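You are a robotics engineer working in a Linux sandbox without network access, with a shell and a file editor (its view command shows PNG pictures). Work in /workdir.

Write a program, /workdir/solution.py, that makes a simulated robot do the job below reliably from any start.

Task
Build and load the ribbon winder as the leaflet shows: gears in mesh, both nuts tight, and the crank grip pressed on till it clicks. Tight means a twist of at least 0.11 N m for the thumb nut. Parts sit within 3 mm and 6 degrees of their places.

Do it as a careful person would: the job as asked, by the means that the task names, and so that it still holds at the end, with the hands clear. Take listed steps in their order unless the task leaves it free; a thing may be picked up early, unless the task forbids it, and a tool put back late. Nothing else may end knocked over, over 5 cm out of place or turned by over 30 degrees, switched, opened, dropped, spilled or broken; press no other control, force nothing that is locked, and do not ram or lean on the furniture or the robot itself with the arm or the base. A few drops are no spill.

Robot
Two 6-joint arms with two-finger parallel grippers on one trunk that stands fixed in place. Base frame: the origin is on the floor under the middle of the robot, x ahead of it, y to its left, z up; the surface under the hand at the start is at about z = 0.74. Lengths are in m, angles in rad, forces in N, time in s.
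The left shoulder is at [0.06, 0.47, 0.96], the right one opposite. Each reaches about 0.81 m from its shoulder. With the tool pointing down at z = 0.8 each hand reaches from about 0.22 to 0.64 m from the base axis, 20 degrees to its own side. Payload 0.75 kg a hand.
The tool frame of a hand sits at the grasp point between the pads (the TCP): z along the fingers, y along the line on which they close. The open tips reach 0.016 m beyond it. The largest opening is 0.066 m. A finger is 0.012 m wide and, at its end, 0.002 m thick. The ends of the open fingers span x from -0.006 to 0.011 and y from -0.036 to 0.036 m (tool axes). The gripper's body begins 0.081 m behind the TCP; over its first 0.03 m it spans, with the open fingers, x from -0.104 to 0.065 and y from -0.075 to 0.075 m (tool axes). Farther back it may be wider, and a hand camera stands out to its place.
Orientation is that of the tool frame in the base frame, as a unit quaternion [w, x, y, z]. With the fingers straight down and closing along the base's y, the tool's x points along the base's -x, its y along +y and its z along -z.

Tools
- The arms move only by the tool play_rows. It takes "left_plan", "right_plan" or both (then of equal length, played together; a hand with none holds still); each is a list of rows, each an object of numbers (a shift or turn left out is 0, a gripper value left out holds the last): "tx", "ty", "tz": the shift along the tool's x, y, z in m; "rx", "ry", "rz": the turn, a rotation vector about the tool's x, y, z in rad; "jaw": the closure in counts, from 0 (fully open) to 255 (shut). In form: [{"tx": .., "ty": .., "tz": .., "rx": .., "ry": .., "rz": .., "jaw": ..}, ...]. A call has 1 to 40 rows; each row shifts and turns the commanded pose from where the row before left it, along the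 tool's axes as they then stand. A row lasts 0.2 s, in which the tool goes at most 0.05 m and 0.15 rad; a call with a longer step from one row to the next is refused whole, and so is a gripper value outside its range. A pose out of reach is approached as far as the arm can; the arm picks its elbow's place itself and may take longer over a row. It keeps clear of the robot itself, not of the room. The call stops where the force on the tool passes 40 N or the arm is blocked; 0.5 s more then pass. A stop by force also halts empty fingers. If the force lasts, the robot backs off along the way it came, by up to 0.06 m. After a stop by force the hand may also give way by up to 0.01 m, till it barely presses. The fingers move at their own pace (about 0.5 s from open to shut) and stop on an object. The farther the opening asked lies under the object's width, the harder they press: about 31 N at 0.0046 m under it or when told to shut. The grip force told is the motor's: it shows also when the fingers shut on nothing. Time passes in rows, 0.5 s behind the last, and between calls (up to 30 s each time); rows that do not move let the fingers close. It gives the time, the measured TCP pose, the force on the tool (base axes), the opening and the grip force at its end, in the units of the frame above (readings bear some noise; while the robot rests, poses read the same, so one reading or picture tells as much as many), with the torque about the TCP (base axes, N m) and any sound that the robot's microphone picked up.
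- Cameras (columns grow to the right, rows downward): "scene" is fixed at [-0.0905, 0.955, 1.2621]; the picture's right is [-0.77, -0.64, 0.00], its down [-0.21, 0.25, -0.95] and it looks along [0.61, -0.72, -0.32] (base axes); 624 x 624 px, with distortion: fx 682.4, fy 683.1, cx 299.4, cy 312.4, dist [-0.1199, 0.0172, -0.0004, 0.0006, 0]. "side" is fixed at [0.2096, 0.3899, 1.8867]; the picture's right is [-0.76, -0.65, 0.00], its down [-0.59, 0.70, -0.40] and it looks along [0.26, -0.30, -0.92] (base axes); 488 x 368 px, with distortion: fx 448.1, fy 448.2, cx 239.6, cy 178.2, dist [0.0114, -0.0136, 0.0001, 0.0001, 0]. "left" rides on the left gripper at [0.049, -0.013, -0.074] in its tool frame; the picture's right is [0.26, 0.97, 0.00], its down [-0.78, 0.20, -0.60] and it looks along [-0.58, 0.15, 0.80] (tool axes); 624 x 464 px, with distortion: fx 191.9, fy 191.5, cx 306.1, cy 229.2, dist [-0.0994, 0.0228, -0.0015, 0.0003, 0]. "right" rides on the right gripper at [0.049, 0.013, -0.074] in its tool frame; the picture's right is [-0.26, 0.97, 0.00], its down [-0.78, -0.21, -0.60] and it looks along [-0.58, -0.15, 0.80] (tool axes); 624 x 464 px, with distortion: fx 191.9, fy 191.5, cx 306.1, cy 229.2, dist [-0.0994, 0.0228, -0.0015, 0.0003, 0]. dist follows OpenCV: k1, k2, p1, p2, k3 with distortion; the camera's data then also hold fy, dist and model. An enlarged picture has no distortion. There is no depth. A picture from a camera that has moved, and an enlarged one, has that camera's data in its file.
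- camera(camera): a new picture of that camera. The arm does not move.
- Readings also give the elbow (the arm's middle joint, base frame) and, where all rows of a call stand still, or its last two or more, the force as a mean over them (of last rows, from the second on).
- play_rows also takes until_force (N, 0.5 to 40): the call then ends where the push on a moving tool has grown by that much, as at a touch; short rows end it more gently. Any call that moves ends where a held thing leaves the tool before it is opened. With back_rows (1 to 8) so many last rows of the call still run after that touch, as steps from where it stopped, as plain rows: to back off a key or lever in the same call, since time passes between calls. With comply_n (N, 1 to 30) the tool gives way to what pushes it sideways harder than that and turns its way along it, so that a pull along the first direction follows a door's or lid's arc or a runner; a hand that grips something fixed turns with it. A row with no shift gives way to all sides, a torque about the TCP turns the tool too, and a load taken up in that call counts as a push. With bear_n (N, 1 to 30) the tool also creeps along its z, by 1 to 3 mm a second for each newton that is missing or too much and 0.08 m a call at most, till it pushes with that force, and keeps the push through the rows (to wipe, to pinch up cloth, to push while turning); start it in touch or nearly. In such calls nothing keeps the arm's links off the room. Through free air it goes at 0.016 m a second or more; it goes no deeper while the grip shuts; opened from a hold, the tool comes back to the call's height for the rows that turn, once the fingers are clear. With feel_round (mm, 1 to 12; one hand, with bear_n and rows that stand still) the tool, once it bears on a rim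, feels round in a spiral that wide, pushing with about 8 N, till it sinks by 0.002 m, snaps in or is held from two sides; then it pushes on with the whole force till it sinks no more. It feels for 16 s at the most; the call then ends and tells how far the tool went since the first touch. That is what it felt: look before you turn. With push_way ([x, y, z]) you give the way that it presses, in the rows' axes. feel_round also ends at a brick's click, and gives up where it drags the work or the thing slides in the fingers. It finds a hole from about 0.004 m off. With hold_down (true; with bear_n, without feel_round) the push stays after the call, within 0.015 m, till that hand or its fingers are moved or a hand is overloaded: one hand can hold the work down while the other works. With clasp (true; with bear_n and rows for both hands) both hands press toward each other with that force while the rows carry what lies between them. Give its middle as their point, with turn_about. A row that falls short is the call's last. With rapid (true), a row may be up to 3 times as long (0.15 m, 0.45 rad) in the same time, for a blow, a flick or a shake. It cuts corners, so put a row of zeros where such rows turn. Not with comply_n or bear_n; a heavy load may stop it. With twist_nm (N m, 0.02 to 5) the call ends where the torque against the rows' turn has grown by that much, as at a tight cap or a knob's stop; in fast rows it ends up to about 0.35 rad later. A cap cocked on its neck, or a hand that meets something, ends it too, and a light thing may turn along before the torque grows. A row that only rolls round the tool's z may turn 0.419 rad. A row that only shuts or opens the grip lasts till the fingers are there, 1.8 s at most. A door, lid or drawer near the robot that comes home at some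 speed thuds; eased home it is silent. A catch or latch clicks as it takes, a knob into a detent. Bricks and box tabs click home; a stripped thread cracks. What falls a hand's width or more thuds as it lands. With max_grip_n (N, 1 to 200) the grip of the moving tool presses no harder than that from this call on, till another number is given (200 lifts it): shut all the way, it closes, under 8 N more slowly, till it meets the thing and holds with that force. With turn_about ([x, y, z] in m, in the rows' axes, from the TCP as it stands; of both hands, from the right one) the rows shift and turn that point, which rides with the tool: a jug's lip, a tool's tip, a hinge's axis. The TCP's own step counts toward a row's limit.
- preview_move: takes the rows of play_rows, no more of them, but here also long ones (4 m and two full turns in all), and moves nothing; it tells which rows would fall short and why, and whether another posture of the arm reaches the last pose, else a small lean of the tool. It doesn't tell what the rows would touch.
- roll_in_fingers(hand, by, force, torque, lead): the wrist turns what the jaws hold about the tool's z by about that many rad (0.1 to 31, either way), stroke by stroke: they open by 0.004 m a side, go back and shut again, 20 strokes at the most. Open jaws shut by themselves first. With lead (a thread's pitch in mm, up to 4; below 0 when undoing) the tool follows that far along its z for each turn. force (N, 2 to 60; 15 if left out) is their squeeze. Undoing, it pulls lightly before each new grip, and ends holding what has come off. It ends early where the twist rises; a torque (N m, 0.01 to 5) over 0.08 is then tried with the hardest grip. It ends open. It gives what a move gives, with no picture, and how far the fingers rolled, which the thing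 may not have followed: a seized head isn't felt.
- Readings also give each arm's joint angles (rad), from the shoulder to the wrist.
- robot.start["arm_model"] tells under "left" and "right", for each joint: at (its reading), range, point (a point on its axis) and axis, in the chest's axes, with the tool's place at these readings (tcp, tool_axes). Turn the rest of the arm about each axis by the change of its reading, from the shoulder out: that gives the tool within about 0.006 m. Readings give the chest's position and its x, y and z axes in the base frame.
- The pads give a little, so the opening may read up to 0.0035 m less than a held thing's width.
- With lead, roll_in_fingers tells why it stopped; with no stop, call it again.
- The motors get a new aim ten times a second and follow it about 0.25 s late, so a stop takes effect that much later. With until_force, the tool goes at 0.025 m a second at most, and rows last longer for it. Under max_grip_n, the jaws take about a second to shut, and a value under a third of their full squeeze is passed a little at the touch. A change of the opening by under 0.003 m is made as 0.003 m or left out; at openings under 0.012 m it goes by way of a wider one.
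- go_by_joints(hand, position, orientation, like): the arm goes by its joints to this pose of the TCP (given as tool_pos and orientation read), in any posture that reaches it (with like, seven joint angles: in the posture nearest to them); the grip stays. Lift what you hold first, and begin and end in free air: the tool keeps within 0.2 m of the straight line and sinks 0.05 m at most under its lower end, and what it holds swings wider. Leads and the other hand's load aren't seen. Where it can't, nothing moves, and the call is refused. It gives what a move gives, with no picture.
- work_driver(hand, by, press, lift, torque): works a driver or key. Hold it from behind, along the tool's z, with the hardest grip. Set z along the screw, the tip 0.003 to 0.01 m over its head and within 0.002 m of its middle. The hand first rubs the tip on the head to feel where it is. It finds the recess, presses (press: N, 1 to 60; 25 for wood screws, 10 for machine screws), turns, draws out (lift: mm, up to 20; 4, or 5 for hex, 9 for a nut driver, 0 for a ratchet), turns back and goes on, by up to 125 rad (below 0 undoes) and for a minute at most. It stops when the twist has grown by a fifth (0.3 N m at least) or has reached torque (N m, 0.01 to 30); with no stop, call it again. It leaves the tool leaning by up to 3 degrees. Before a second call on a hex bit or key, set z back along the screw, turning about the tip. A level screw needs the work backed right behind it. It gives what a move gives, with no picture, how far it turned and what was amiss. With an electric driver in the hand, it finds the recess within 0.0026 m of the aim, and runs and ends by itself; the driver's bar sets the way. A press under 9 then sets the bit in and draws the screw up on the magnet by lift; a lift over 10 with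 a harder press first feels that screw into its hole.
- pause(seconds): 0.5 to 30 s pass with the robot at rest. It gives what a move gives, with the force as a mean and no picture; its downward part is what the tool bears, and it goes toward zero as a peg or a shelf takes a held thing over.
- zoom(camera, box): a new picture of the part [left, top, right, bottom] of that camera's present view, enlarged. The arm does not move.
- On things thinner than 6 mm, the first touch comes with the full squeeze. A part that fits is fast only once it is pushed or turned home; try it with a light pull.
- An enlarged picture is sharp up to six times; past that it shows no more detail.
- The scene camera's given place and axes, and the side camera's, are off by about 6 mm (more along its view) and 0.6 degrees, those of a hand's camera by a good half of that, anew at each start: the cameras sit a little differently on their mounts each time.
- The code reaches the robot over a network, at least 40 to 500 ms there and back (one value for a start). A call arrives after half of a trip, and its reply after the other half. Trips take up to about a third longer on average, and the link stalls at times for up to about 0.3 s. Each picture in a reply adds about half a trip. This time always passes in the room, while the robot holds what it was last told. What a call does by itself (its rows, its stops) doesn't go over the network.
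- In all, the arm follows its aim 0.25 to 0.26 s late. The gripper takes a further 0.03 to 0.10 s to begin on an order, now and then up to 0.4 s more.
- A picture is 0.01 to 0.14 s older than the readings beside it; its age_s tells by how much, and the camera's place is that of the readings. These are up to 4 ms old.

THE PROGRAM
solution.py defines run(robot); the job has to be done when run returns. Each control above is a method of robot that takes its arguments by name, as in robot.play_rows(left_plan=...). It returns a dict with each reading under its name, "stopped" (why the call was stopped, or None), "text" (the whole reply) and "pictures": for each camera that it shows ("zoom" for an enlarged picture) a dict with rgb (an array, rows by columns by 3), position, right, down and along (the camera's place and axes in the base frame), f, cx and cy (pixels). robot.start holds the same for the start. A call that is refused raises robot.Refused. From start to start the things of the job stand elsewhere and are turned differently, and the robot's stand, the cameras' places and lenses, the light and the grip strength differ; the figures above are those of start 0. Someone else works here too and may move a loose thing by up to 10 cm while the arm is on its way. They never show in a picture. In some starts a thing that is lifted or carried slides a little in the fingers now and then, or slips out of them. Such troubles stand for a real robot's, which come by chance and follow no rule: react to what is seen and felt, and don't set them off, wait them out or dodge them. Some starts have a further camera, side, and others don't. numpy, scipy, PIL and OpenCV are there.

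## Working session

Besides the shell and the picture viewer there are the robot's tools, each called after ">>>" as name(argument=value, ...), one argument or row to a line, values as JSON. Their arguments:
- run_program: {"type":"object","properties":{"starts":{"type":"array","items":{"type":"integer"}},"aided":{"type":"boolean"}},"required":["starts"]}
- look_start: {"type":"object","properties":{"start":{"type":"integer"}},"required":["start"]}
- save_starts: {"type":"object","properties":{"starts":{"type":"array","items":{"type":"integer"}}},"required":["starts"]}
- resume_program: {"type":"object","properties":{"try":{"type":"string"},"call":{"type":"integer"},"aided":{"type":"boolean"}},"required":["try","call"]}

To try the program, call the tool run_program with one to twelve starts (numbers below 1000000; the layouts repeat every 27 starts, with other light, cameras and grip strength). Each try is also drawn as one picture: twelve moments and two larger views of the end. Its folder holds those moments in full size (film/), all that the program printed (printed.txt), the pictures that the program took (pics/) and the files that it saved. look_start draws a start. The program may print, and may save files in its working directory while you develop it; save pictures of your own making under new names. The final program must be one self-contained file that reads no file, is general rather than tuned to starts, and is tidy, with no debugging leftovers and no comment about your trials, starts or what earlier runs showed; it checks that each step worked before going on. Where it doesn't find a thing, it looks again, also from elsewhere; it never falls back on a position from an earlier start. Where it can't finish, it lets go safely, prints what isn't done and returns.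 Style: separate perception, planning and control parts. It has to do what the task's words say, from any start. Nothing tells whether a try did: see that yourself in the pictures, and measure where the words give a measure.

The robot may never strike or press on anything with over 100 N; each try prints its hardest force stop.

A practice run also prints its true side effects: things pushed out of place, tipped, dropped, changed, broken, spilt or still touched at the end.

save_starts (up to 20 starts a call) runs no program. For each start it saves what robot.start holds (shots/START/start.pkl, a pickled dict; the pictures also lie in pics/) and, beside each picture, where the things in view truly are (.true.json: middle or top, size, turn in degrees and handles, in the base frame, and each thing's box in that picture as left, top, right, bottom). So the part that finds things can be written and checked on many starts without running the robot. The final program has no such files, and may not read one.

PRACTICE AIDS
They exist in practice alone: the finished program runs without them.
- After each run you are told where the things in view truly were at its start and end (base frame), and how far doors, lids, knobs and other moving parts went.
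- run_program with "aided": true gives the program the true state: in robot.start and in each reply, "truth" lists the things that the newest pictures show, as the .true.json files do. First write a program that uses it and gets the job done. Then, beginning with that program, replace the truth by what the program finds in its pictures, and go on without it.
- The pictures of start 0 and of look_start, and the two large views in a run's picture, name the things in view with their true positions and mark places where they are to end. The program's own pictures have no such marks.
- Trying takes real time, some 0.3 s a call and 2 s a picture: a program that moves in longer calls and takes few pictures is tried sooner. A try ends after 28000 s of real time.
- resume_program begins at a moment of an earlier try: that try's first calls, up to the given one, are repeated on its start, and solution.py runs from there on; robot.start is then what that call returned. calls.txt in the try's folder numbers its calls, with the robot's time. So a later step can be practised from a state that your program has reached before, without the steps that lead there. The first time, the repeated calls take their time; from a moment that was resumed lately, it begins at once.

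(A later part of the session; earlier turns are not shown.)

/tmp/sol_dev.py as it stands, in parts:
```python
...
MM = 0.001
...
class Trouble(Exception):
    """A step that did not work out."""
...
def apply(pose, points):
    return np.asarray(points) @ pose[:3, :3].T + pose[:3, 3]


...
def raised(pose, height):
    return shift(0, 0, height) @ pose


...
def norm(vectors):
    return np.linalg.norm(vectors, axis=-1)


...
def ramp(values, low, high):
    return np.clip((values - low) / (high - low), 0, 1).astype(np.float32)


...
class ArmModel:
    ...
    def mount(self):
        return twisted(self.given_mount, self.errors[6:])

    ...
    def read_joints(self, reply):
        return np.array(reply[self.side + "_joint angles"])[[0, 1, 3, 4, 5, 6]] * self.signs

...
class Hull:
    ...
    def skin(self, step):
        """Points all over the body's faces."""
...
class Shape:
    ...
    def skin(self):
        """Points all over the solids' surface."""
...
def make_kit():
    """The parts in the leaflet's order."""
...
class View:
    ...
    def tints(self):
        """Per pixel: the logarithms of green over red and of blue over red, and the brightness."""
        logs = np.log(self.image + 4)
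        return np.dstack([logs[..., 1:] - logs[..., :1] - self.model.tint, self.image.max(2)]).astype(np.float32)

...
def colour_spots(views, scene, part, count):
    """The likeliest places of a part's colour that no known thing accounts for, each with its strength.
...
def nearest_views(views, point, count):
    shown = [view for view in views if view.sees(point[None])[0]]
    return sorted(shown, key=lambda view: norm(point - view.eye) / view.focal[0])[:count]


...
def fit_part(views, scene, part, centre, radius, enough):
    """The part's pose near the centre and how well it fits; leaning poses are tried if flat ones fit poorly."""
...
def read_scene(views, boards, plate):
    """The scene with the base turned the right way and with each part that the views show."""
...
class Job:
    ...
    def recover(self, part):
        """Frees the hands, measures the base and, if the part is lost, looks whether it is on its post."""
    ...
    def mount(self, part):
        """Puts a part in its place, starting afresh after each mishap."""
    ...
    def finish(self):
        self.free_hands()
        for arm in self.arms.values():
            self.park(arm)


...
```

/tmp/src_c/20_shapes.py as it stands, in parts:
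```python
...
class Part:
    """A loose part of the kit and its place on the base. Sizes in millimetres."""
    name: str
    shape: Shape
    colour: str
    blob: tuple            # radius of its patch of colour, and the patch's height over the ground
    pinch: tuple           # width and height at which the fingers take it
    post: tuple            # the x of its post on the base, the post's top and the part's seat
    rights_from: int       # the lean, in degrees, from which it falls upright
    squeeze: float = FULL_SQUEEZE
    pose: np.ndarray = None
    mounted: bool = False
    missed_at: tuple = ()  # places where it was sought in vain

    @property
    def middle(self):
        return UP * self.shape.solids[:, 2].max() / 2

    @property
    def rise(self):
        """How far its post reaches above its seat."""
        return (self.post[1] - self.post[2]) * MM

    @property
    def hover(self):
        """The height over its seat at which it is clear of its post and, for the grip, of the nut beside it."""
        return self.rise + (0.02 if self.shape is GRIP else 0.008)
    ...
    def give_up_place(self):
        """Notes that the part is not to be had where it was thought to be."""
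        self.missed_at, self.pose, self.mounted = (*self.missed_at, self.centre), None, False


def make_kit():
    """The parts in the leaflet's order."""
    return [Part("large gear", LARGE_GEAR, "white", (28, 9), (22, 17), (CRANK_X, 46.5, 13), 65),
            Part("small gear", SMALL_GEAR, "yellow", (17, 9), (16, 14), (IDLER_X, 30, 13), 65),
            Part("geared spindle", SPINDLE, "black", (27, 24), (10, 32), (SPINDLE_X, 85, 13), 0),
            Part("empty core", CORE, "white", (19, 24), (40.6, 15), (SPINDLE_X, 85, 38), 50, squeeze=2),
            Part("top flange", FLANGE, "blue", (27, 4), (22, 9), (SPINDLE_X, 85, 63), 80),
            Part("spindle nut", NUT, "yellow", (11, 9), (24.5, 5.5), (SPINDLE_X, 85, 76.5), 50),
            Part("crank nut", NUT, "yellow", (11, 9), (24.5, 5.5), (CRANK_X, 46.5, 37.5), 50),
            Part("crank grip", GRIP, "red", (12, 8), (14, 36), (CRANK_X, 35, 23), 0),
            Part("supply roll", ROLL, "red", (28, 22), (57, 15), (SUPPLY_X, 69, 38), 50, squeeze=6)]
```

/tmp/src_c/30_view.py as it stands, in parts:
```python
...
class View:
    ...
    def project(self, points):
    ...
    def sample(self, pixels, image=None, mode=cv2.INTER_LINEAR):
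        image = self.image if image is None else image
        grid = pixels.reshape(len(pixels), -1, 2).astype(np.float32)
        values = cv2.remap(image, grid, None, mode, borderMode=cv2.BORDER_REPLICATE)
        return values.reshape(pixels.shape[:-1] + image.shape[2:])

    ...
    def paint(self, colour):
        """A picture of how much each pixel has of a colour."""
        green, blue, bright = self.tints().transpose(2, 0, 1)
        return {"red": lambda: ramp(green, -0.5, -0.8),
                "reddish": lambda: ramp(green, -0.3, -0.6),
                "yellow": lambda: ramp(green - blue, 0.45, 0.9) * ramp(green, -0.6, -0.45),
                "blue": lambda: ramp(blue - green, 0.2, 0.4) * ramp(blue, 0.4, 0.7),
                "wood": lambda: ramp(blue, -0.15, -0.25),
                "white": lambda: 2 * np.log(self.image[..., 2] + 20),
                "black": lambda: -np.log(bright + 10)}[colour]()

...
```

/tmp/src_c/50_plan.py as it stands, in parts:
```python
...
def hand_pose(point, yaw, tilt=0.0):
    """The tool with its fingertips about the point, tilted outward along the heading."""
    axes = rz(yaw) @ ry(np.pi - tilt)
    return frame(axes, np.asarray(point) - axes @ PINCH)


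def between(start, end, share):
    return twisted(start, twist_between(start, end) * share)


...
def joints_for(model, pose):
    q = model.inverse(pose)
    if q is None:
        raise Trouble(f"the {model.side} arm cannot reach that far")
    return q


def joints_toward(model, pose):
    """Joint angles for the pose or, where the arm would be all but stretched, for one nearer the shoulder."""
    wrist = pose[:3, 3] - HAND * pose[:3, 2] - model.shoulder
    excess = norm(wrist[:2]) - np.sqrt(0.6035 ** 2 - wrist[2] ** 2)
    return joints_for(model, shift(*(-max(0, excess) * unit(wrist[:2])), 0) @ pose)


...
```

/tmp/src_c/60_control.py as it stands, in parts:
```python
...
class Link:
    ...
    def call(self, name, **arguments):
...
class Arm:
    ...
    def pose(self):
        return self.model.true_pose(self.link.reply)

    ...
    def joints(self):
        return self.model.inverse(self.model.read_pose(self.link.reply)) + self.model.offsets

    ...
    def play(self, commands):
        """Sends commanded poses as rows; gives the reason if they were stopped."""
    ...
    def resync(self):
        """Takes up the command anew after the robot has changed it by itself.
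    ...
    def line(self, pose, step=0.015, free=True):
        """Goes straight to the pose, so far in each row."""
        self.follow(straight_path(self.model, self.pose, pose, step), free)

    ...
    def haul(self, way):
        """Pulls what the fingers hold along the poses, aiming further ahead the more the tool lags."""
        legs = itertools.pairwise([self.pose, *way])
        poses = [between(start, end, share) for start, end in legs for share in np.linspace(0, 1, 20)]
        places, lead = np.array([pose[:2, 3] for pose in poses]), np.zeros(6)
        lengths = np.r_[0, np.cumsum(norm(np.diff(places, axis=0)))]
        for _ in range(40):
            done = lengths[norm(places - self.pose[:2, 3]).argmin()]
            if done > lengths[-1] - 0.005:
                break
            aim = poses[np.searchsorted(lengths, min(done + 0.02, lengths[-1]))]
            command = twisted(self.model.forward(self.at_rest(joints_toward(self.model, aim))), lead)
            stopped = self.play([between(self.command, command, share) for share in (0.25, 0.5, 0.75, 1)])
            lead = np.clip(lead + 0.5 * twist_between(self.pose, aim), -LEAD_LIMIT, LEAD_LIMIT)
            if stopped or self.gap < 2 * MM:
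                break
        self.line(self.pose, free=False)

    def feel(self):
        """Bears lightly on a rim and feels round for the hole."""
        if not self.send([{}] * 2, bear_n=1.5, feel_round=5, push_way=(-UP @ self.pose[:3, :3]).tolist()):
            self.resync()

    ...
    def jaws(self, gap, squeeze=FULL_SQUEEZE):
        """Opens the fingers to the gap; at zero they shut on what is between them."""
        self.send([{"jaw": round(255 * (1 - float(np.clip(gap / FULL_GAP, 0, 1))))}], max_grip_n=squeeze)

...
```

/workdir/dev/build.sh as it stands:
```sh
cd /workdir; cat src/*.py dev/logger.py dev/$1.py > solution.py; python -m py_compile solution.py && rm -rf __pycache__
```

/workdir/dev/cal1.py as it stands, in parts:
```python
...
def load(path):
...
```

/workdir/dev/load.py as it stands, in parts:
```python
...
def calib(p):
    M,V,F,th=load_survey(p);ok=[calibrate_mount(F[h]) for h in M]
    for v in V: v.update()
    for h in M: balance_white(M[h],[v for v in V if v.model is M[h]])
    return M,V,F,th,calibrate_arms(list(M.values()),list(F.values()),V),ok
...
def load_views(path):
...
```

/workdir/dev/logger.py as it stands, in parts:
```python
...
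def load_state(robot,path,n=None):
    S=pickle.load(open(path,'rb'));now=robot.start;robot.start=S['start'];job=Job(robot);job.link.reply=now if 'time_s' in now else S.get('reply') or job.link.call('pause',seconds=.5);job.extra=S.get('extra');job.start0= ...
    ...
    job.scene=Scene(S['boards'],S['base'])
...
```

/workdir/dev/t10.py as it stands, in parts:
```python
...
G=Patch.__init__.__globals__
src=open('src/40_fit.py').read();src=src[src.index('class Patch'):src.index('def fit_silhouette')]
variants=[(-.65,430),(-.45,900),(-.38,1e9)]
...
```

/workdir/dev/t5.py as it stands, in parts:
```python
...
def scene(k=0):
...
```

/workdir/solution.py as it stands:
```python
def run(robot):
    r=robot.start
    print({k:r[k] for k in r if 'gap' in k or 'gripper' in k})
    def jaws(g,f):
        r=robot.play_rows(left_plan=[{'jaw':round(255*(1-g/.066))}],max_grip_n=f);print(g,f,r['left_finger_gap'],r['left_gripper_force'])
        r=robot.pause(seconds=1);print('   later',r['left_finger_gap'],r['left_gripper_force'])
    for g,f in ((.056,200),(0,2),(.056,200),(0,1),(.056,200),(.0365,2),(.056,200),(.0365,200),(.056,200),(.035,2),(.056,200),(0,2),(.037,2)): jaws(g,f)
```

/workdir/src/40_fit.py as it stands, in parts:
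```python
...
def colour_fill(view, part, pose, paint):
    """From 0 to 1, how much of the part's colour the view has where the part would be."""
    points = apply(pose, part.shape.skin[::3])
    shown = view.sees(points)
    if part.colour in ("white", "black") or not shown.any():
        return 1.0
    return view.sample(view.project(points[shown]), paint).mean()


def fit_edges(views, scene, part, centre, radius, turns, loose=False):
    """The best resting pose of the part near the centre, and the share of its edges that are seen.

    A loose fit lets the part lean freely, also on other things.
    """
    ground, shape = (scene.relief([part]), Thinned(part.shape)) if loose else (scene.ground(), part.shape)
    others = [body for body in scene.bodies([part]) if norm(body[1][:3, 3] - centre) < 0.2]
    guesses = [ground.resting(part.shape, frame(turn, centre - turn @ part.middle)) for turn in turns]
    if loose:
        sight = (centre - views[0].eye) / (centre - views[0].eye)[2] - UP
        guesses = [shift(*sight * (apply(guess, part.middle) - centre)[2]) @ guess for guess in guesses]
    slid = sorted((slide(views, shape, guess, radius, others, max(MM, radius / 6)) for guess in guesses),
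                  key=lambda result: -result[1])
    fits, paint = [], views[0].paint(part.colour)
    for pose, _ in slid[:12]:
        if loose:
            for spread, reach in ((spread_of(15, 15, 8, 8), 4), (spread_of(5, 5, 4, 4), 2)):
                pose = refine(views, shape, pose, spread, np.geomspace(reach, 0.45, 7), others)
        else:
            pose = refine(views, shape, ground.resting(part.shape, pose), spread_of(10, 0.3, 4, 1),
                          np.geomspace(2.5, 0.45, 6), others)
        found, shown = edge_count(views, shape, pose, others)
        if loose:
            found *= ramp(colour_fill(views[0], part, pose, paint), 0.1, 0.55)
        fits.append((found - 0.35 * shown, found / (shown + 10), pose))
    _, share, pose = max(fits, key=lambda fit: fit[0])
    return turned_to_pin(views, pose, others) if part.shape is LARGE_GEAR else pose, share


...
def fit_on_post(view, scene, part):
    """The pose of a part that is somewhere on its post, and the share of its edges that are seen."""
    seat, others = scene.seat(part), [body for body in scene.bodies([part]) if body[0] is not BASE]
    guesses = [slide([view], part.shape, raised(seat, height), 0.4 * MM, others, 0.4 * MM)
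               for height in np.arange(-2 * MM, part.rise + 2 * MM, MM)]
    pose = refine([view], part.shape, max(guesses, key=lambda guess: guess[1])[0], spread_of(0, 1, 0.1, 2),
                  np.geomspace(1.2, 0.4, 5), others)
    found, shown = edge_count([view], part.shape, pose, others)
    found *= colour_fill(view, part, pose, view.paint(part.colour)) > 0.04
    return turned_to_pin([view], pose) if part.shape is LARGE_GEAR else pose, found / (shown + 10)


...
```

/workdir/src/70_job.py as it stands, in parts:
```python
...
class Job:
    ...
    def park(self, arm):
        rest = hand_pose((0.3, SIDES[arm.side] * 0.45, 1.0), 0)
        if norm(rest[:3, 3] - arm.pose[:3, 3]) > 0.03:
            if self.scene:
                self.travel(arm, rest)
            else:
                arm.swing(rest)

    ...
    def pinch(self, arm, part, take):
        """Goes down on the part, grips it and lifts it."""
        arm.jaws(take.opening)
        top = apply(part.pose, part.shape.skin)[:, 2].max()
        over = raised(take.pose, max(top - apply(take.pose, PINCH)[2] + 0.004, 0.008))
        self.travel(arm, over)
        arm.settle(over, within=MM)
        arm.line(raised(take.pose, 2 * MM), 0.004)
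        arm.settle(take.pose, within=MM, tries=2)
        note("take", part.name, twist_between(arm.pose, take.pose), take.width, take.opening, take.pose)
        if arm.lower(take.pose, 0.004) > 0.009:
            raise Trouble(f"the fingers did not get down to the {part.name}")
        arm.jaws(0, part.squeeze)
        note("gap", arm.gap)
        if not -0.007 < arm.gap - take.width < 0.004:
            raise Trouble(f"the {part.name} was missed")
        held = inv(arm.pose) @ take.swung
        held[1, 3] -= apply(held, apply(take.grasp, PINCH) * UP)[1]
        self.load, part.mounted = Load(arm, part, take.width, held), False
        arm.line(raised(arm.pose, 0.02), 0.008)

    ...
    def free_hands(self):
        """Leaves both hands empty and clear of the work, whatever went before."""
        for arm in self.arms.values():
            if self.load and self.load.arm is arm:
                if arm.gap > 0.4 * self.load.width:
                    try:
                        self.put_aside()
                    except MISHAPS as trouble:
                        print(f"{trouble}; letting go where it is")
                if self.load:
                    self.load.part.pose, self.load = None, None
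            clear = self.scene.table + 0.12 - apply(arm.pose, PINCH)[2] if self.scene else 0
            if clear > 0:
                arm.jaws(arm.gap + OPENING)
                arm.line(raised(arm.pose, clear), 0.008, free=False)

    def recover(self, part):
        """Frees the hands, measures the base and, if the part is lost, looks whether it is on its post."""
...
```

```bash
cd /workdir && cp -r src /tmp/src_c2 && python - <<'E'
def sub(p,a,b):
    s=open(p).read();assert s.count(a)==1,(p,a,s.count(a));open(p,'w').write(s.replace(a,b))
# soft core closed by position
sub('src/20_shapes.py',"""    squeeze: float = FULL_SQUEEZE
""","""    squeeze: float = FULL_SQUEEZE
    least_gap: float = 0   # the fingers shut no further on it
""")
sub('src/20_shapes.py',"50, squeeze=2)","50, squeeze=2, least_gap=36.3)")
sub('src/20_shapes.py',"""    missed_at: tuple = ()  # places where it was sought in vain
""","""    missed_at: tuple = ()  # places where it was sought in vain
    misses: int = 0        # how often the fingers shut beside it

    @property
    def hue(self):
        return "plain" if self.colour in ("white", "black") else self.colour
""")
sub('src/70_job.py',"arm.jaws(0, part.squeeze)","arm.jaws(part.least_gap * MM, part.squeeze)")
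sub('src/70_job.py',"""            raise Trouble(f"the {part.name} was missed")""","""            part.misses += 1
            if part.misses % 2 == 0:
                part.give_up_place()
            raise Trouble(f"the {part.name} was missed")""")
# colour check
sub('src/30_view.py',"""                "wood": lambda""","""                "plain": lambda: 1 - 2 * np.max([self.paint(hue) for hue in ("red", "yellow", "blue")], 0),
                "wood": lambda""")
sub('src/40_fit.py','''    if part.colour in ("white", "black") or not shown.any():
        return 1.0
    return view.sample(view.project(points[shown]), paint).mean()''','''    return view.sample(view.project(points[shown]), paint).mean() if shown.any() else 1.0''')
sub('src/40_fit.py','"""From 0 to 1, how much of the part\'s colour','"""Up to 1, how much of the part\'s colour')
sub('src/40_fit.py',"fits, paint = [], views[0].paint(part.colour)","fits, paint = [], views[0].paint(part.hue)")
sub('src/40_fit.py',"""        if loose:
            found *= ramp(colour_fill(views[0], part, pose, paint), 0.1, 0.55)
""","""        found *= ramp(colour_fill(views[0], part, pose, paint), 0.1, 0.55 if loose else 0.3)
""")
sub('src/40_fit.py',"view.paint(part.colour)) > 0.04","view.paint(part.hue)) > 0.04")
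# wrist
sub('src/60_control.py','''        """Pulls what the fingers hold along the poses, aiming further ahead the more the tool lags."""''','''        """Pulls what the fingers hold along the poses, aiming further ahead the more the tool lags.

        It ends early before the wrist gets straight.
        """''')
sub('src/60_control.py',"""            stopped = self.play([between(self.command, command, share) for share in (0.25, 0.5, 0.75, 1)])
""","""            if self.joints[4] < 0.25 or joints_toward(self.model, command)[4] < 0.15:
                break
            stopped = self.play([between(self.command, command, share) for share in (0.25, 0.5, 0.75, 1)])
""")
sub('src/60_control.py',"""    def feel(self):""",'''    def unwind(self, pose):
        """Goes up and to the pose in the usual posture, if the wrist is bent the wrong way."""
        if self.model.read_joints(self.link.reply)[4] < 0:
            self.play([raised(self.command, 0.08)])
            x, y, z, w = Rotation.from_matrix(pose[:3, :3]).as_quat().tolist()
            self.link.call("go_by_joints", hand=self.side, position=pose[:3, 3].tolist(), orientation=[w, x, y, z],
                           like=np.insert(joints_for(self.model, pose) * self.model.signs, 2, 0).tolist())
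            self.resync()

    def feel(self):''')
sub('src/70_job.py',"""        rest = hand_pose((0.3, SIDES[arm.side] * 0.45, 1.0), 0)
""","""        rest = rest_pose(arm.side)
""")
sub('src/50_plan.py',"""def between(""",'''def rest_pose(side):
    return hand_pose((0.3, SIDES[side] * 0.45, 1.0), 0)


def between(''')
sub('src/70_job.py',"""                arm.line(raised(arm.pose, clear), 0.008, free=False)
""","""                arm.line(raised(arm.pose, clear), 0.008, free=False)
            arm.unwind(rest_pose(arm.side))
""")
E
sed -n 1,30p dev/t10.py; ls runs/056_start220/pics | grep png | tr '\n' ' ' | cut -c1-3000
```

```text
from cases import *
import load
# grip close looks: thresholds of the patch
paths=sorted(p for p in glob.glob('runs/03[89]_*')+glob.glob('runs/04[124568]_*')+glob.glob('runs/052_*') if glob.glob(p+'/state_*.pkl'))
paths=paths[int(sys.argv[1])::2]
G=Patch.__init__.__globals__
src=open('src/40_fit.py').read();src=src[src.index('class Patch'):src.index('def fit_silhouette')]
variants=[(-.65,430),(-.45,900),(-.38,1e9)]
P=[]
for th,k in variants:
    exec(src.replace("view.paint(part.colour) * free > 0.5",f"(view.tints()[...,0] < {th}) * free > 0.5").replace("/ 430",f"/ {k}"),G);P.append(G['Patch'])
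for path in paths:
  try: C=list(cases([path],['grip']))
  except Exception as e: print(path,'skip',repr(e)[:60]);continue
  for name,n,v,sc,p,a,t in C:
    if t is None or (lean_of(a[3])<20*DEG and a[2]>.42): continue
    sunk=lambda T:(sc.ground().resting(p.shape,T)[2,3]-T[2,3])/MM
    f=lambda s,T:'%.2f l%3.0f y%4.0f s%4.1f %-14s'%(s,lean_of(T)/DEG,bearing(T[:3,2])/DEG,sunk(T),((apply(T,p.middle)-t['centre'])/MM).round().astype(int))
    out=[]
    for Q in P:
        G['Patch']=Q
        pose,sh=fit_silhouette(v,sc,p,np.array(t['centre'])+.002,.014);out.append(f(sh,pose))
    g=v.tints()[...,0];w=v.paint('wood')*(g>-.45)>.9
    print(name,n,'|'.join(out),'wood',np.percentile(g[w],[1,50]).round(2) if w.any() else '',flush=True)
000_left.png 000_right.png 000_scene.png 000_side.png 004_zoom.png 006_right.png 009_right.png 011_right.png 014_right.png 016_right.png 019_right.png 023_zoom.png 025_left.png 028_left.png 030_left.png 033_left.png 035_left.png 038_left.png 042_left.png 068_right.png 071_zoom.png 085_zoom.png 086_right.png 088_zoom.png 102_zoom.png 106_zoom.png 118_zoom.png 119_right.png 122_zoom.png 142_zoom.png 147_zoom.png 163_zoom.png 164_left.png 166_zoom.png 185_zoom.png 188_zoom.png 205_right.png 210_zoom.png 225_right.png 230_zoom.png 244_zoom.png 245_left.png 247_zoom.png 261_zoom.png 262_left.png 268_right.png 271_zoom.png 272_right.png 274_right.png 276_right.png 278_right.png 280_right.png 283_right.png 285_right.png 287_right.png 291_zoom.png 294_left.png 296_left.png 298_left.png 300_left.png 302_left.png 304_left.png 306_left.png 311_zoom.png 313_right.png 315_right.png 317_right.png 319_right.png 321_right.png 324_right.png 326_right.png 330_zoom.png 332_left.png 334_left.png 336_left.png 339_left.png 341_left.png 343_left.png 345_left.png 349_zoom.png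 351_right.png 353_right.png 356_right.png 358_right.png 360_right.png 362_right.png 364_right.png 369_zoom.png 385_right.png 389_zoom.png 402_right.png 406_zoom.png 421_right.png 425_zoom.png 439_right.png 443_zoom.png 
```

```bash
cd /workdir && cat dev/cases.py; cat > dev/t19.py <<'E'
from load import *
import os
K={p.name:p for p in make_kit()};out={}
for r in sorted(glob.glob('runs/04[124568]_*')+glob.glob('runs/05[27]_*'))[int(sys.argv[1])::2]:
    try: M,V,poses,L=load_views(r)
    except Exception: continue
    if poses is None: continue
    for i,(n,a,_) in enumerate(L):
        if n=='note' and a[0] in('examine','check') and len(a)>3 and a[2]>.3:
            vs=[v for v in V if v.i<i and v.kind=='zoom']
            if not vs: continue
            v=vs[-1];p=K[a[1]]
            out.setdefault((a[0],a[1]),[]).append((round(float(colour_fill(v,p,a[3],v.paint(p.hue))),2),r[5:],a[2]))
for k,x in sorted(out.items()): print(k,len(x),sorted(x)[:3])
E
(python dev/t19.py 0 > /tmp/r0.txt 2>&1 & sleep 3; python dev/t19.py 1 > /tmp/r1.txt 2>&1; wait); cat /tmp/r0.txt /tmp/r1.txt | sed 's/np.float64//g'
```

```text
# every examine view of the aided runs, with scene and truth
from load import *
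def scene_of(S):
    sc=Scene(S['boards'],S['base'])
    for p,(T,m) in zip(sc.parts,S['parts']): p.pose,p.mounted=T,m
    return sc
def cases(paths,names=None):
    for path in paths:
        M,V,poses,L=load_views(path);calls=np.cumsum([l[0] not in('note','start') for l in L])+n0(L)
        states=sorted((pickle.load(open(f,'rb')) for f in glob.glob(path+'/state_*.pkl')),key=lambda s:s['n'])
        for v in V:
            a=L[v.i+1][1] if v.i+1<len(L) and L[v.i+1][0]=='note' else None
            if not a or a[0]!='examine' or (names and not any(n in a[1] for n in names)): continue
            sc=scene_of([s for s in states if s['n']<=calls[v.i]][-1]);p=next(q for q in sc.parts if q.name==a[1])
            b=[x[1] for x in L[:v.i] if x[0]=='note' and x[1][0]=='base']
            if b: sc.move_base(b[-1][2])
            c=apply(a[3],p.middle);T=[t for t in v.reply.get('truth',[]) if t['name']==('thumb nut' if p.shape is NUT else p.name)]
            t=min(T,key=lambda t:norm(t['centre']-c)) if T else None
            yield path[5:],calls[v.i],v,sc,p,a,t
('check', 'crank nut') 15 [(0.76, '041_start12', (0.72)), (0.76, '042_start1', (0.66)), (0.76, '042_start18', (0.7))]
('check', 'empty core') 16 [(1.0, '041_start12', (0.5)), (1.0, '041_start14', (0.55)), (1.0, '042_start1', (0.62))]
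('check', 'geared spindle') 17 [(0.99, '045_start118', (0.68)), (0.99, '052_start47', (0.69)), (0.99, '057_start220', (0.7))]
('check', 'large gear') 16 [(1.0, '041_start12', (0.55)), (1.0, '041_start14', (0.63)), (1.0, '042_start1', (0.53))]
('check', 'small gear') 18 [(0.65, '052_start29', (0.54)), (0.66, '052_start37', (0.49)), (0.71, '041_start14', (0.7))]
('check', 'spindle nut') 15 [(0.6, '042_start18', (0.68)), (0.7, '052_start37', (0.65)), (0.72, '057_start217', (0.69))]
('check', 'supply roll') 15 [(0.49, '042_start18', (0.77)), (0.5, '045_start110', (0.73)), (0.5, '052_start47', (0.78))]
('check', 'top flange') 16 [(0.47, '042_start18', (0.5)), (0.48, '041_start14', (0.58)), (0.53, '044_start12', (0.56))]
('examine', 'crank grip') 51 [(0.68, '041_start14', (0.81)), (0.68, '052_start52', (0.81)), (0.7, '046_start142', (0.81))]
('examine', 'crank nut') 141 [(0.55, '046_start142', (0.55)), (0.7, '045_start118', (0.64)), (0.7, '045_start118', (0.66))]
('examine', 'empty core') 16 [(1.0, '041_start12', (0.64)), (1.0, '041_start14', (0.59)), (1.0, '042_start1', (0.52))]
('examine', 'geared spindle') 16 [(1.0, '041_start12', (0.72)), (1.0, '041_start14', (0.7)), (1.0, '042_start1', (0.69))]
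('examine', 'large gear') 17 [(1.0, '041_start12', (0.63)), (1.0, '041_start14', (0.62)), (1.0, '042_start1', (0.58))]
('examine', 'small gear') 17 [(0.78, '046_start142', (0.75)), (0.79, '041_start14', (0.79)), (0.79, '042_start18', (0.77))]
('examine', 'spindle nut') 138 [(0.71, '052_start37', (0.67)), (0.71, '052_start37', (0.7)), (0.72, '041_start14', (0.68))]
('examine', 'supply roll') 16 [(0.5, '052_start52', (0.79)), (0.51, '052_start47', (0.78)), (0.52, '041_start12', (0.78))]
('examine', 'top flange') 16 [(0.91, '045_start114', (0.64)), (0.92, '052_start37', (0.64)), (0.93, '044_start12', (0.59))]
('check', 'crank grip') 7 [(0.0, '048_start26', (0.31)), (0.0, '048_start26', (0.31)), (0.0, '048_start26', (0.33))]
('check', 'crank nut') 15 [(0.74, '045_start115', (0.67)), (0.75, '041_start13', (0.75)), (0.75, '042_start17', (0.69))]
('check', 'empty core') 16 [(1.0, '041_start13', (0.5)), (1.0, '041_start15', (0.77)), (1.0, '042_start17', (0.79))]
('check', 'geared spindle') 16 [(0.99, '042_start17', (0.7)), (0.99, '052_start31', (0.63)), (0.99, '052_start53', (0.61))]
('check', 'large gear') 16 [(1.0, '041_start13', (0.53)), (1.0, '041_start15', (0.56)), (1.0, '042_start17', (0.62))]
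('check', 'small gear') 16 [(0.65, '057_start218', (0.75)), (0.74, '046_start123', (0.68)), (0.76, '041_start15', (0.67))]
('check', 'spindle nut') 15 [(0.51, '057_start218', (0.66)), (0.72, '041_start13', (0.69)), (0.72, '045_start115', (0.65))]
('check', 'supply roll') 13 [(0.5, '045_start120', (0.77)), (0.5, '057_start218', (0.68)), (0.51, '042_start19', (0.73))]
('check', 'top flange') 16 [(0.54, '057_start218', (0.65)), (0.64, '048_start26', (0.6)), (0.67, '041_start15', (0.56))]
('examine', 'crank grip') 57 [(0.0, '052_start53', (0.42)), (0.67, '045_start115', (0.79)), (0.7, '041_start13', (0.78))]
('examine', 'crank nut') 146 [(0.0, '045_start115', (0.46)), (0.28, '045_start115', (0.46)), (0.45, '045_start115', (0.59))]
('examine', 'empty core') 16 [(1.0, '041_start13', (0.62)), (1.0, '041_start15', (0.55)), (1.0, '042_start17', (0.66))]
('examine', 'geared spindle') 17 [(1.0, '041_start13', (0.7)), (1.0, '041_start15', (0.75)), (1.0, '042_start17', (0.71))]
('examine', 'large gear') 16 [(1.0, '041_start13', (0.58)), (1.0, '041_start15', (0.56)), (1.0, '042_start17', (0.62))]
('examine', 'small gear') 16 [(0.79, '041_start15', (0.78)), (0.79, '045_start112', (0.74)), (0.79, '045_start115', (0.75))]
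('examine', 'spindle nut') 141 [(0.56, '041_start15', (0.6)), (0.61, '046_start123', (0.55)), (0.71, '046_start123', (0.73))]
('examine', 'supply roll') 14 [(0.51, '052_start43', (0.75)), (0.51, '057_start218', (0.78)), (0.52, '042_start19', (0.8))]
('examine', 'top flange') 16 [(0.92, '057_start218', (0.67)), (0.93, '052_start43', (0.57)), (0.93, '052_start53', (0.65))]
```

```bash
cd /workdir && grep -n "crank nut\|trouble" runs/045_start115/notes.txt | head -24; cat > dev/t20.py <<'E'
from load import *
import os
runs=[r for r in sorted(glob.glob('runs/0[3-5]*')) if os.path.exists(r+'/log.pkl') and int(r[5:8])>=41]
seen=set()
for r in runs:
    k=r.split('start')[1]
    if k in seen: continue
    try:
        L=pickle.load(open(r+'/log.pkl','rb'))
        old=next(a for n,a,_ in L if n=='note' and a[0]=='found')
    except StopIteration: continue
    seen.add(k)
    if len(seen)%2!=int(sys.argv[1]): continue
    M,V,F,th,poses,ok=calib(r);sc=read_scene(V,poses[:2],poses[2])
    print(r,['-' if p.pose is None and o is None else 'LOST' if p.pose is None else 'new' if o is None else int(norm(p.centre-apply(o,p.middle))/MM) for p,o in zip(sc.parts,old[1:])],flush=True)
E
(timeout 550 python dev/t20.py 0 > /tmp/r0.txt 2>&1 & sleep 3; timeout 550 python dev/t20.py 1 > /tmp/r1.txt 2>&1; wait); cat /tmp/r0.txt /tmp/r1.txt
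```

```text
139:331 examine crank nut 0.59 <685.1 -190.2 764.4 y-0 l131.4>
140:338 take crank nut (-0.0 -0.2 0.0|0.2 -0.0 -0.3) 0.0245 0.0405 <671.9 -190.1 772.7 y177 l128.6>
142:340 trouble the crank nut was missed
144:347 examine crank nut 0.46 <679.5 -187.8 747.2 y0 l30.0>
145:355 take crank nut (0.1 0.3 -0.0|-1.5 -0.1 -4.8) 0.0245 0.0405 <683.4 -189.8 769.0 y-173 l153.4>
147:358 trouble the crank nut was missed
149:365 examine crank nut 0.46 <687.0 -177.3 762.0 y0 l124.5>
150:373 take crank nut (-0.0 -0.2 -0.1|0.5 -0.8 0.3) 0.0245 0.0405 <673.8 -177.1 771.0 y178 l130.5>
152:375 trouble the crank nut was missed
154:382 examine crank nut 0.69 <724.9 -178.0 740.3 y-0 l11.7>
155:385 examine crank nut 0.68 <724.4 -177.6 740.4 y-1 l11.1>
156:394 take crank nut (-0.2 0.2 -0.2|0.3 -2.3 -0.5) 0.0245 0.0405 <717.8 -181.8 762.3 y-174 l135.8>
158:400 held crank nut 0.75 <473.5 -239.9 783.9 y-71 l4.1>
159:413 examine crank nut 0.65 <468.1 -230.2 752.9 y-0 l0.1>
160:418 take crank nut (0.3 -0.3 -0.2|0.7 0.4 -0.1) 0.0245 0.0405 <468.1 -230.2 772.9 y-144 l179.9>
162:423 held crank nut 0.7 <322.3 -84.7 844.6 y19 l2.3>
164:427 held crank nut 0.69 <321.9 -84.6 792.8 y170 l4.4>
170:440 examine crank nut 0.71 <323.3 -81.3 782.8 y-137 l0.5> [-0.4 -3.3 -1.5]
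173:448 examine crank nut 0.73 <323.4 -80.7 782.0 y-137 l0.7> [0.1 0.6 -0.8]
176:454 examine crank nut 0.7 <323.8 -81.5 781.4 y-137 l0.5> [0.4 -0.9 -0.7]
179:459 examine crank nut 0.69 <323.8 -82.2 780.7 y-137 l0.6> [-0.0 -0.7 -0.7]
182:464 examine crank nut 0.68 <323.9 -82.1 780.6 y-137 l0.5> [0.2 0.1 -0.1]
185:469 examine crank nut 0.69 <324.1 -82.2 779.8 y-137 l0.3> [0.2 -0.1 -0.8]
188:478 examine crank nut 0.72 <324.1 -82.7 779.2 y-137 l0.3> [-0.1 -0.5 -0.6]
runs/041_start13 [0, 0, 0, 0, 0, 0, 0, 15, 0]
runs/041_start15 [0, 0, 0, 0, 0, 0, 0, 0, 0]
runs/042_start17 [0, 0, 0, 0, 1, 0, 0, 1, 0]
runs/042_start19 [0, 1, 0, 0, 0, 1, 0, 4, 0]
runs/045_start112 [0, 0, 0, 0, 0, 0, 0, 0, 0]
runs/045_start115 [0, 0, 1, 0, 2, 0, 0, 1, 0]
runs/045_start120 [0, 0, 0, 0, 1, 0, 0, 0, 0]
runs/046_start123 [0, 0, 0, 0, 0, 0, 0, 0, 0]
runs/048_start26 [0, 0, 0, 0, 0, 0, 0, 4, 0]
runs/052_start31 [0, 0, 0, 0, 0, 0, 0, 0, 0]
runs/052_start43 [0, 0, 0, 0, 0, 0, 0, 1, 0]
runs/052_start49 [0, 0, 0, 0, 0, 0, 0, 7, 0]
runs/052_start53 [0, 0, 0, 0, 0, 0, 0, 20, 0]
runs/057_start218 [0, 0, 1, 0, 0, 0, 0, 0, 0]
runs/057_start226 [0, 0, 0, 0, 0, 0, 0, 0, 0]
runs/041_start12 [0, 0, 1, 0, 0, 0, 0, 0, 0]
runs/041_start14 [0, 0, 0, 0, 0, 'LOST', 'LOST', 0, 0]
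runs/042_start1 [0, 0, 0, 0, 0, 0, 0, 22, 0]
runs/042_start18 [0, 0, 0, 0, 0, 0, 1, 4, 0]
runs/045_start110 [0, 0, 0, 0, 0, 0, 0, 1, 0]
runs/045_start114 [0, 0, 0, 0, 0, 0, 0, 0, 0]
runs/045_start118 [0, 0, 0, 0, 0, 0, 0, 0, 0]
runs/046_start121 [0, 0, 0, 0, 0, 0, 0, 12, 0]
runs/046_start142 [0, 0, 0, 0, 0, 0, 0, 0, 0]
runs/052_start29 [0, 0, 0, 0, 0, 0, 0, 0, 0]
runs/052_start37 [0, 0, 0, 0, 0, 0, 4, 0, 0]
runs/052_start47 [0, 0, 0, 0, 0, 0, 0, 2, 0]
runs/052_start52 [0, 0, 0, 0, 0, 0, 0, 5, 0]
runs/057_start217 [0, 0, 0, 0, 0, 0, 0, 0, 0]
runs/057_start220 [0, 0, 0, 0, 0, 0, 0, 0, 0]
```

```bash
cd /workdir && cat > dev/t21.py <<'E'
from load import *
r='runs/041_start14'
L=pickle.load(open(r+'/log.pkl','rb'));old=next(a for n,a,_ in L if n=='note' and a[0]=='found')
M,V,F,th,poses,ok=calib(r);sc=read_scene(V,poses[:2],poses[2])
for p,o in zip(sc.parts,old[1:]):
    c=apply(o,p.middle);print(p.name,c,[round(float(colour_fill(v,p,o,v.paint(p.hue))),2) for v in nearest_views(V,c,3)],[round(float(np.median(v.sample(v.project(apply(o,p.shape.skin[::3])),v.tints())[:,k])),2) for v in nearest_views(V,c,1) for k in range(3)])
p=sc.parts[5];print([(s.round(3),round(float(t),2)) for s,t in colour_spots(V,sc,p,4)])
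for s,t in colour_spots(V,sc,p,2):
    print(fit_part(nearest_views(V,s,3),sc,p,s,.008,0)[1])
E
python dev/t21.py
```

```text
large gear [ 0.53 -0.19  0.77] [1.0, 1.0, 1.0] [-0.03, -0.07, 216.42]
small gear [ 0.58 -0.31  0.76] [0.79, 0.75, 0.66] [-0.22, -1.27, 199.58]
geared spindle [0.61 0.25 0.78] [1.0, 1.0, 1.0] [-0.01, -0.02, 68.2]
empty core [0.49 0.24 0.77] [1.0, 1.0, 1.0] [-0.03, -0.02, 157.36]
top flange [0.59 0.34 0.76] [0.88, 0.76, 0.88] [0.42, 0.85, 177.38]
spindle nut [ 0.43 -0.29  0.76] [0.09, 0.49, 0.17] [-0.02, -0.4, 247.53]
crank nut [ 0.49 -0.3   0.76] [0.06, 0.02, 0.7] [0.0, -0.12, 254.13]
crank grip [ 0.62 -0.16  0.76] [0.74, 0.69, 0.62] [-0.77, -1.02, 167.62]
supply roll [0.51 0.31 0.76] [0.5, 0.45, 0.48] [-0.67, -0.63, 203.68]
[(array([ 0.43, -0.29,  0.76]), 0.44), (array([ 0.49, -0.3 ,  0.76]), 0.36), (array([ 0.44, -0.3 ,  0.76]), 0.06), (array([ 0.44, -0.27,  0.76]), 0.05)]
0.0
0.0
```

```bash
cd /workdir && python - <<'E'
def sub(p,a,b):
    s=open(p).read();assert s.count(a)==1,(p,a,s.count(a));open(p,'w').write(s.replace(a,b))
sub('src/40_fit.py',"""        found *= ramp(colour_fill(views[0], part, pose, paint), 0.1, 0.55 if loose else 0.3)
""","""        if loose or part.hue == "plain":
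            found *= ramp(colour_fill(views[0], part, pose, paint), 0.1, 0.55)
""")
E
python dev/t21.py | tail -2; (cat src/*.py dev/logger.py; cat <<'E'
@guarded
def run(robot):
    job=load_state(robot,'/workdir/runs/057_start218/state_survey.pkl')
    for a in job.arms.values(): a.synced=True;a.resync()
    try:
        job.recover(job.scene.parts[0]);print(job.link.reply['left_joint angles'])
        job.mount(job.scene.parts[0]);print('done',job.link.reply['left_joint angles'])
        job.mount(job.scene.parts[1]);job.mount(job.scene.parts[2])
    except MISHAPS as t: print('stopped',t)
    job.finish()
E
) > solution.py
```

```text
0.7462475793535743
0.2625389993211589
```

>>> resume_program(
  try="056_start218",
  call=57,
)

```text
start 218: the program ran to its end; ended at 417 s after 150 calls; force stops 0; side effects: none; picture: runs/061_start218/film.png
truly, at the start (base frame, m): winder base middle [0.622, 0.029, 0.783], turned -21.0 degrees; large gear middle [0.665, -0.246, 0.766], turned 9.0 degrees; small gear middle [0.551, -0.308, 0.763], turned 156.0 degrees; geared spindle middle [0.67, 0.24, 0.785], turned -90.0 degrees; empty core middle [0.58, 0.264, 0.766], turned -107.0 degrees; top flange middle [0.626, 0.34, 0.76], turned -21.0 degrees; supply roll middle [0.545, 0.345, 0.766], turned -90.0 degrees; thumb nut middle [0.537, -0.41, 0.747], turned 39.0 degrees; thumb nut middle [0.571, -0.249, 0.76], turned -61.0 degrees; crank grip middle [0.689, -0.101, 0.754], turned 97.0 degrees; shipping label middle [0.465, -0.7, 0.815], turned -90.0 degrees; hair clip box middle [0.36, -0.655, 0.756], turned -90.0 degrees; satin petal box middle [0.26, -0.655, 0.755], turned -91.0 degrees; label feeder middle [0.491, -0.7, 0.777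], turned -90.0 degrees; brown carton left wall middle [0.37, -0.89, 0.748], turned to 2.0 degrees (shut 90.0, open 0.0); brown carton left bottom flap middle [0.285, -0.89, 0.748], turned to 0.0 degrees (shut 90.0, open 0.0)
truly, at the end (base frame, m): winder base middle [0.372, -0.053, 0.783], turned -9.0 degrees; large gear middle [0.443, -0.064, 0.765], turned 41.0 degrees; small gear middle [0.395, -0.057, 0.762], turned 167.0 degrees; geared spindle middle [0.365, -0.051, 0.784], turned -116.0 degrees; empty core middle [0.58, 0.264, 0.766], turned -107.0 degrees; top flange middle [0.626, 0.34, 0.76], turned -21.0 degrees; supply roll middle [0.545, 0.345, 0.766], turned -90.0 degrees; thumb nut middle [0.537, -0.41, 0.747], turned 39.0 degrees; thumb nut middle [0.571, -0.249, 0.76], turned -61.0 degrees; crank grip middle [0.689, -0.101, 0.754], turned 96.0 degrees; satin petal box middle [0.26, -0.655, 0.755], turned -91.0 degrees; hair clip box middle [0.36, -0.655, 0.756], turned -90.0 degrees; shipping label middle [0.465, -0.7, 0.815], turned -90.0 degrees; label feeder middle [0.491, -0.7, 0.777], turned -90.0 degrees; spool board middle [0.605, 0.29, 0.747], turned -90.0 degrees
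truly, parts that move: brown carton left wall turns from 90 (shut) to 0 (open) degrees: 2 at the start, 2 to 2 on the way, 2 at the end; brown carton left bottom flap turns from 90 (shut) to 0 (open) degrees: 0 at the start, 0 to 0 on the way, 0 at the end
[0.827, 0.25, 0.0, 1.529, 0.052, 1.227, -0.105]
done [0.054, -0.387, 0.0, 2.098, 0.042, 1.456, 0.086]
```

```bash
cd /workdir && sh dev/build.sh full
```

```text
(no output)
```

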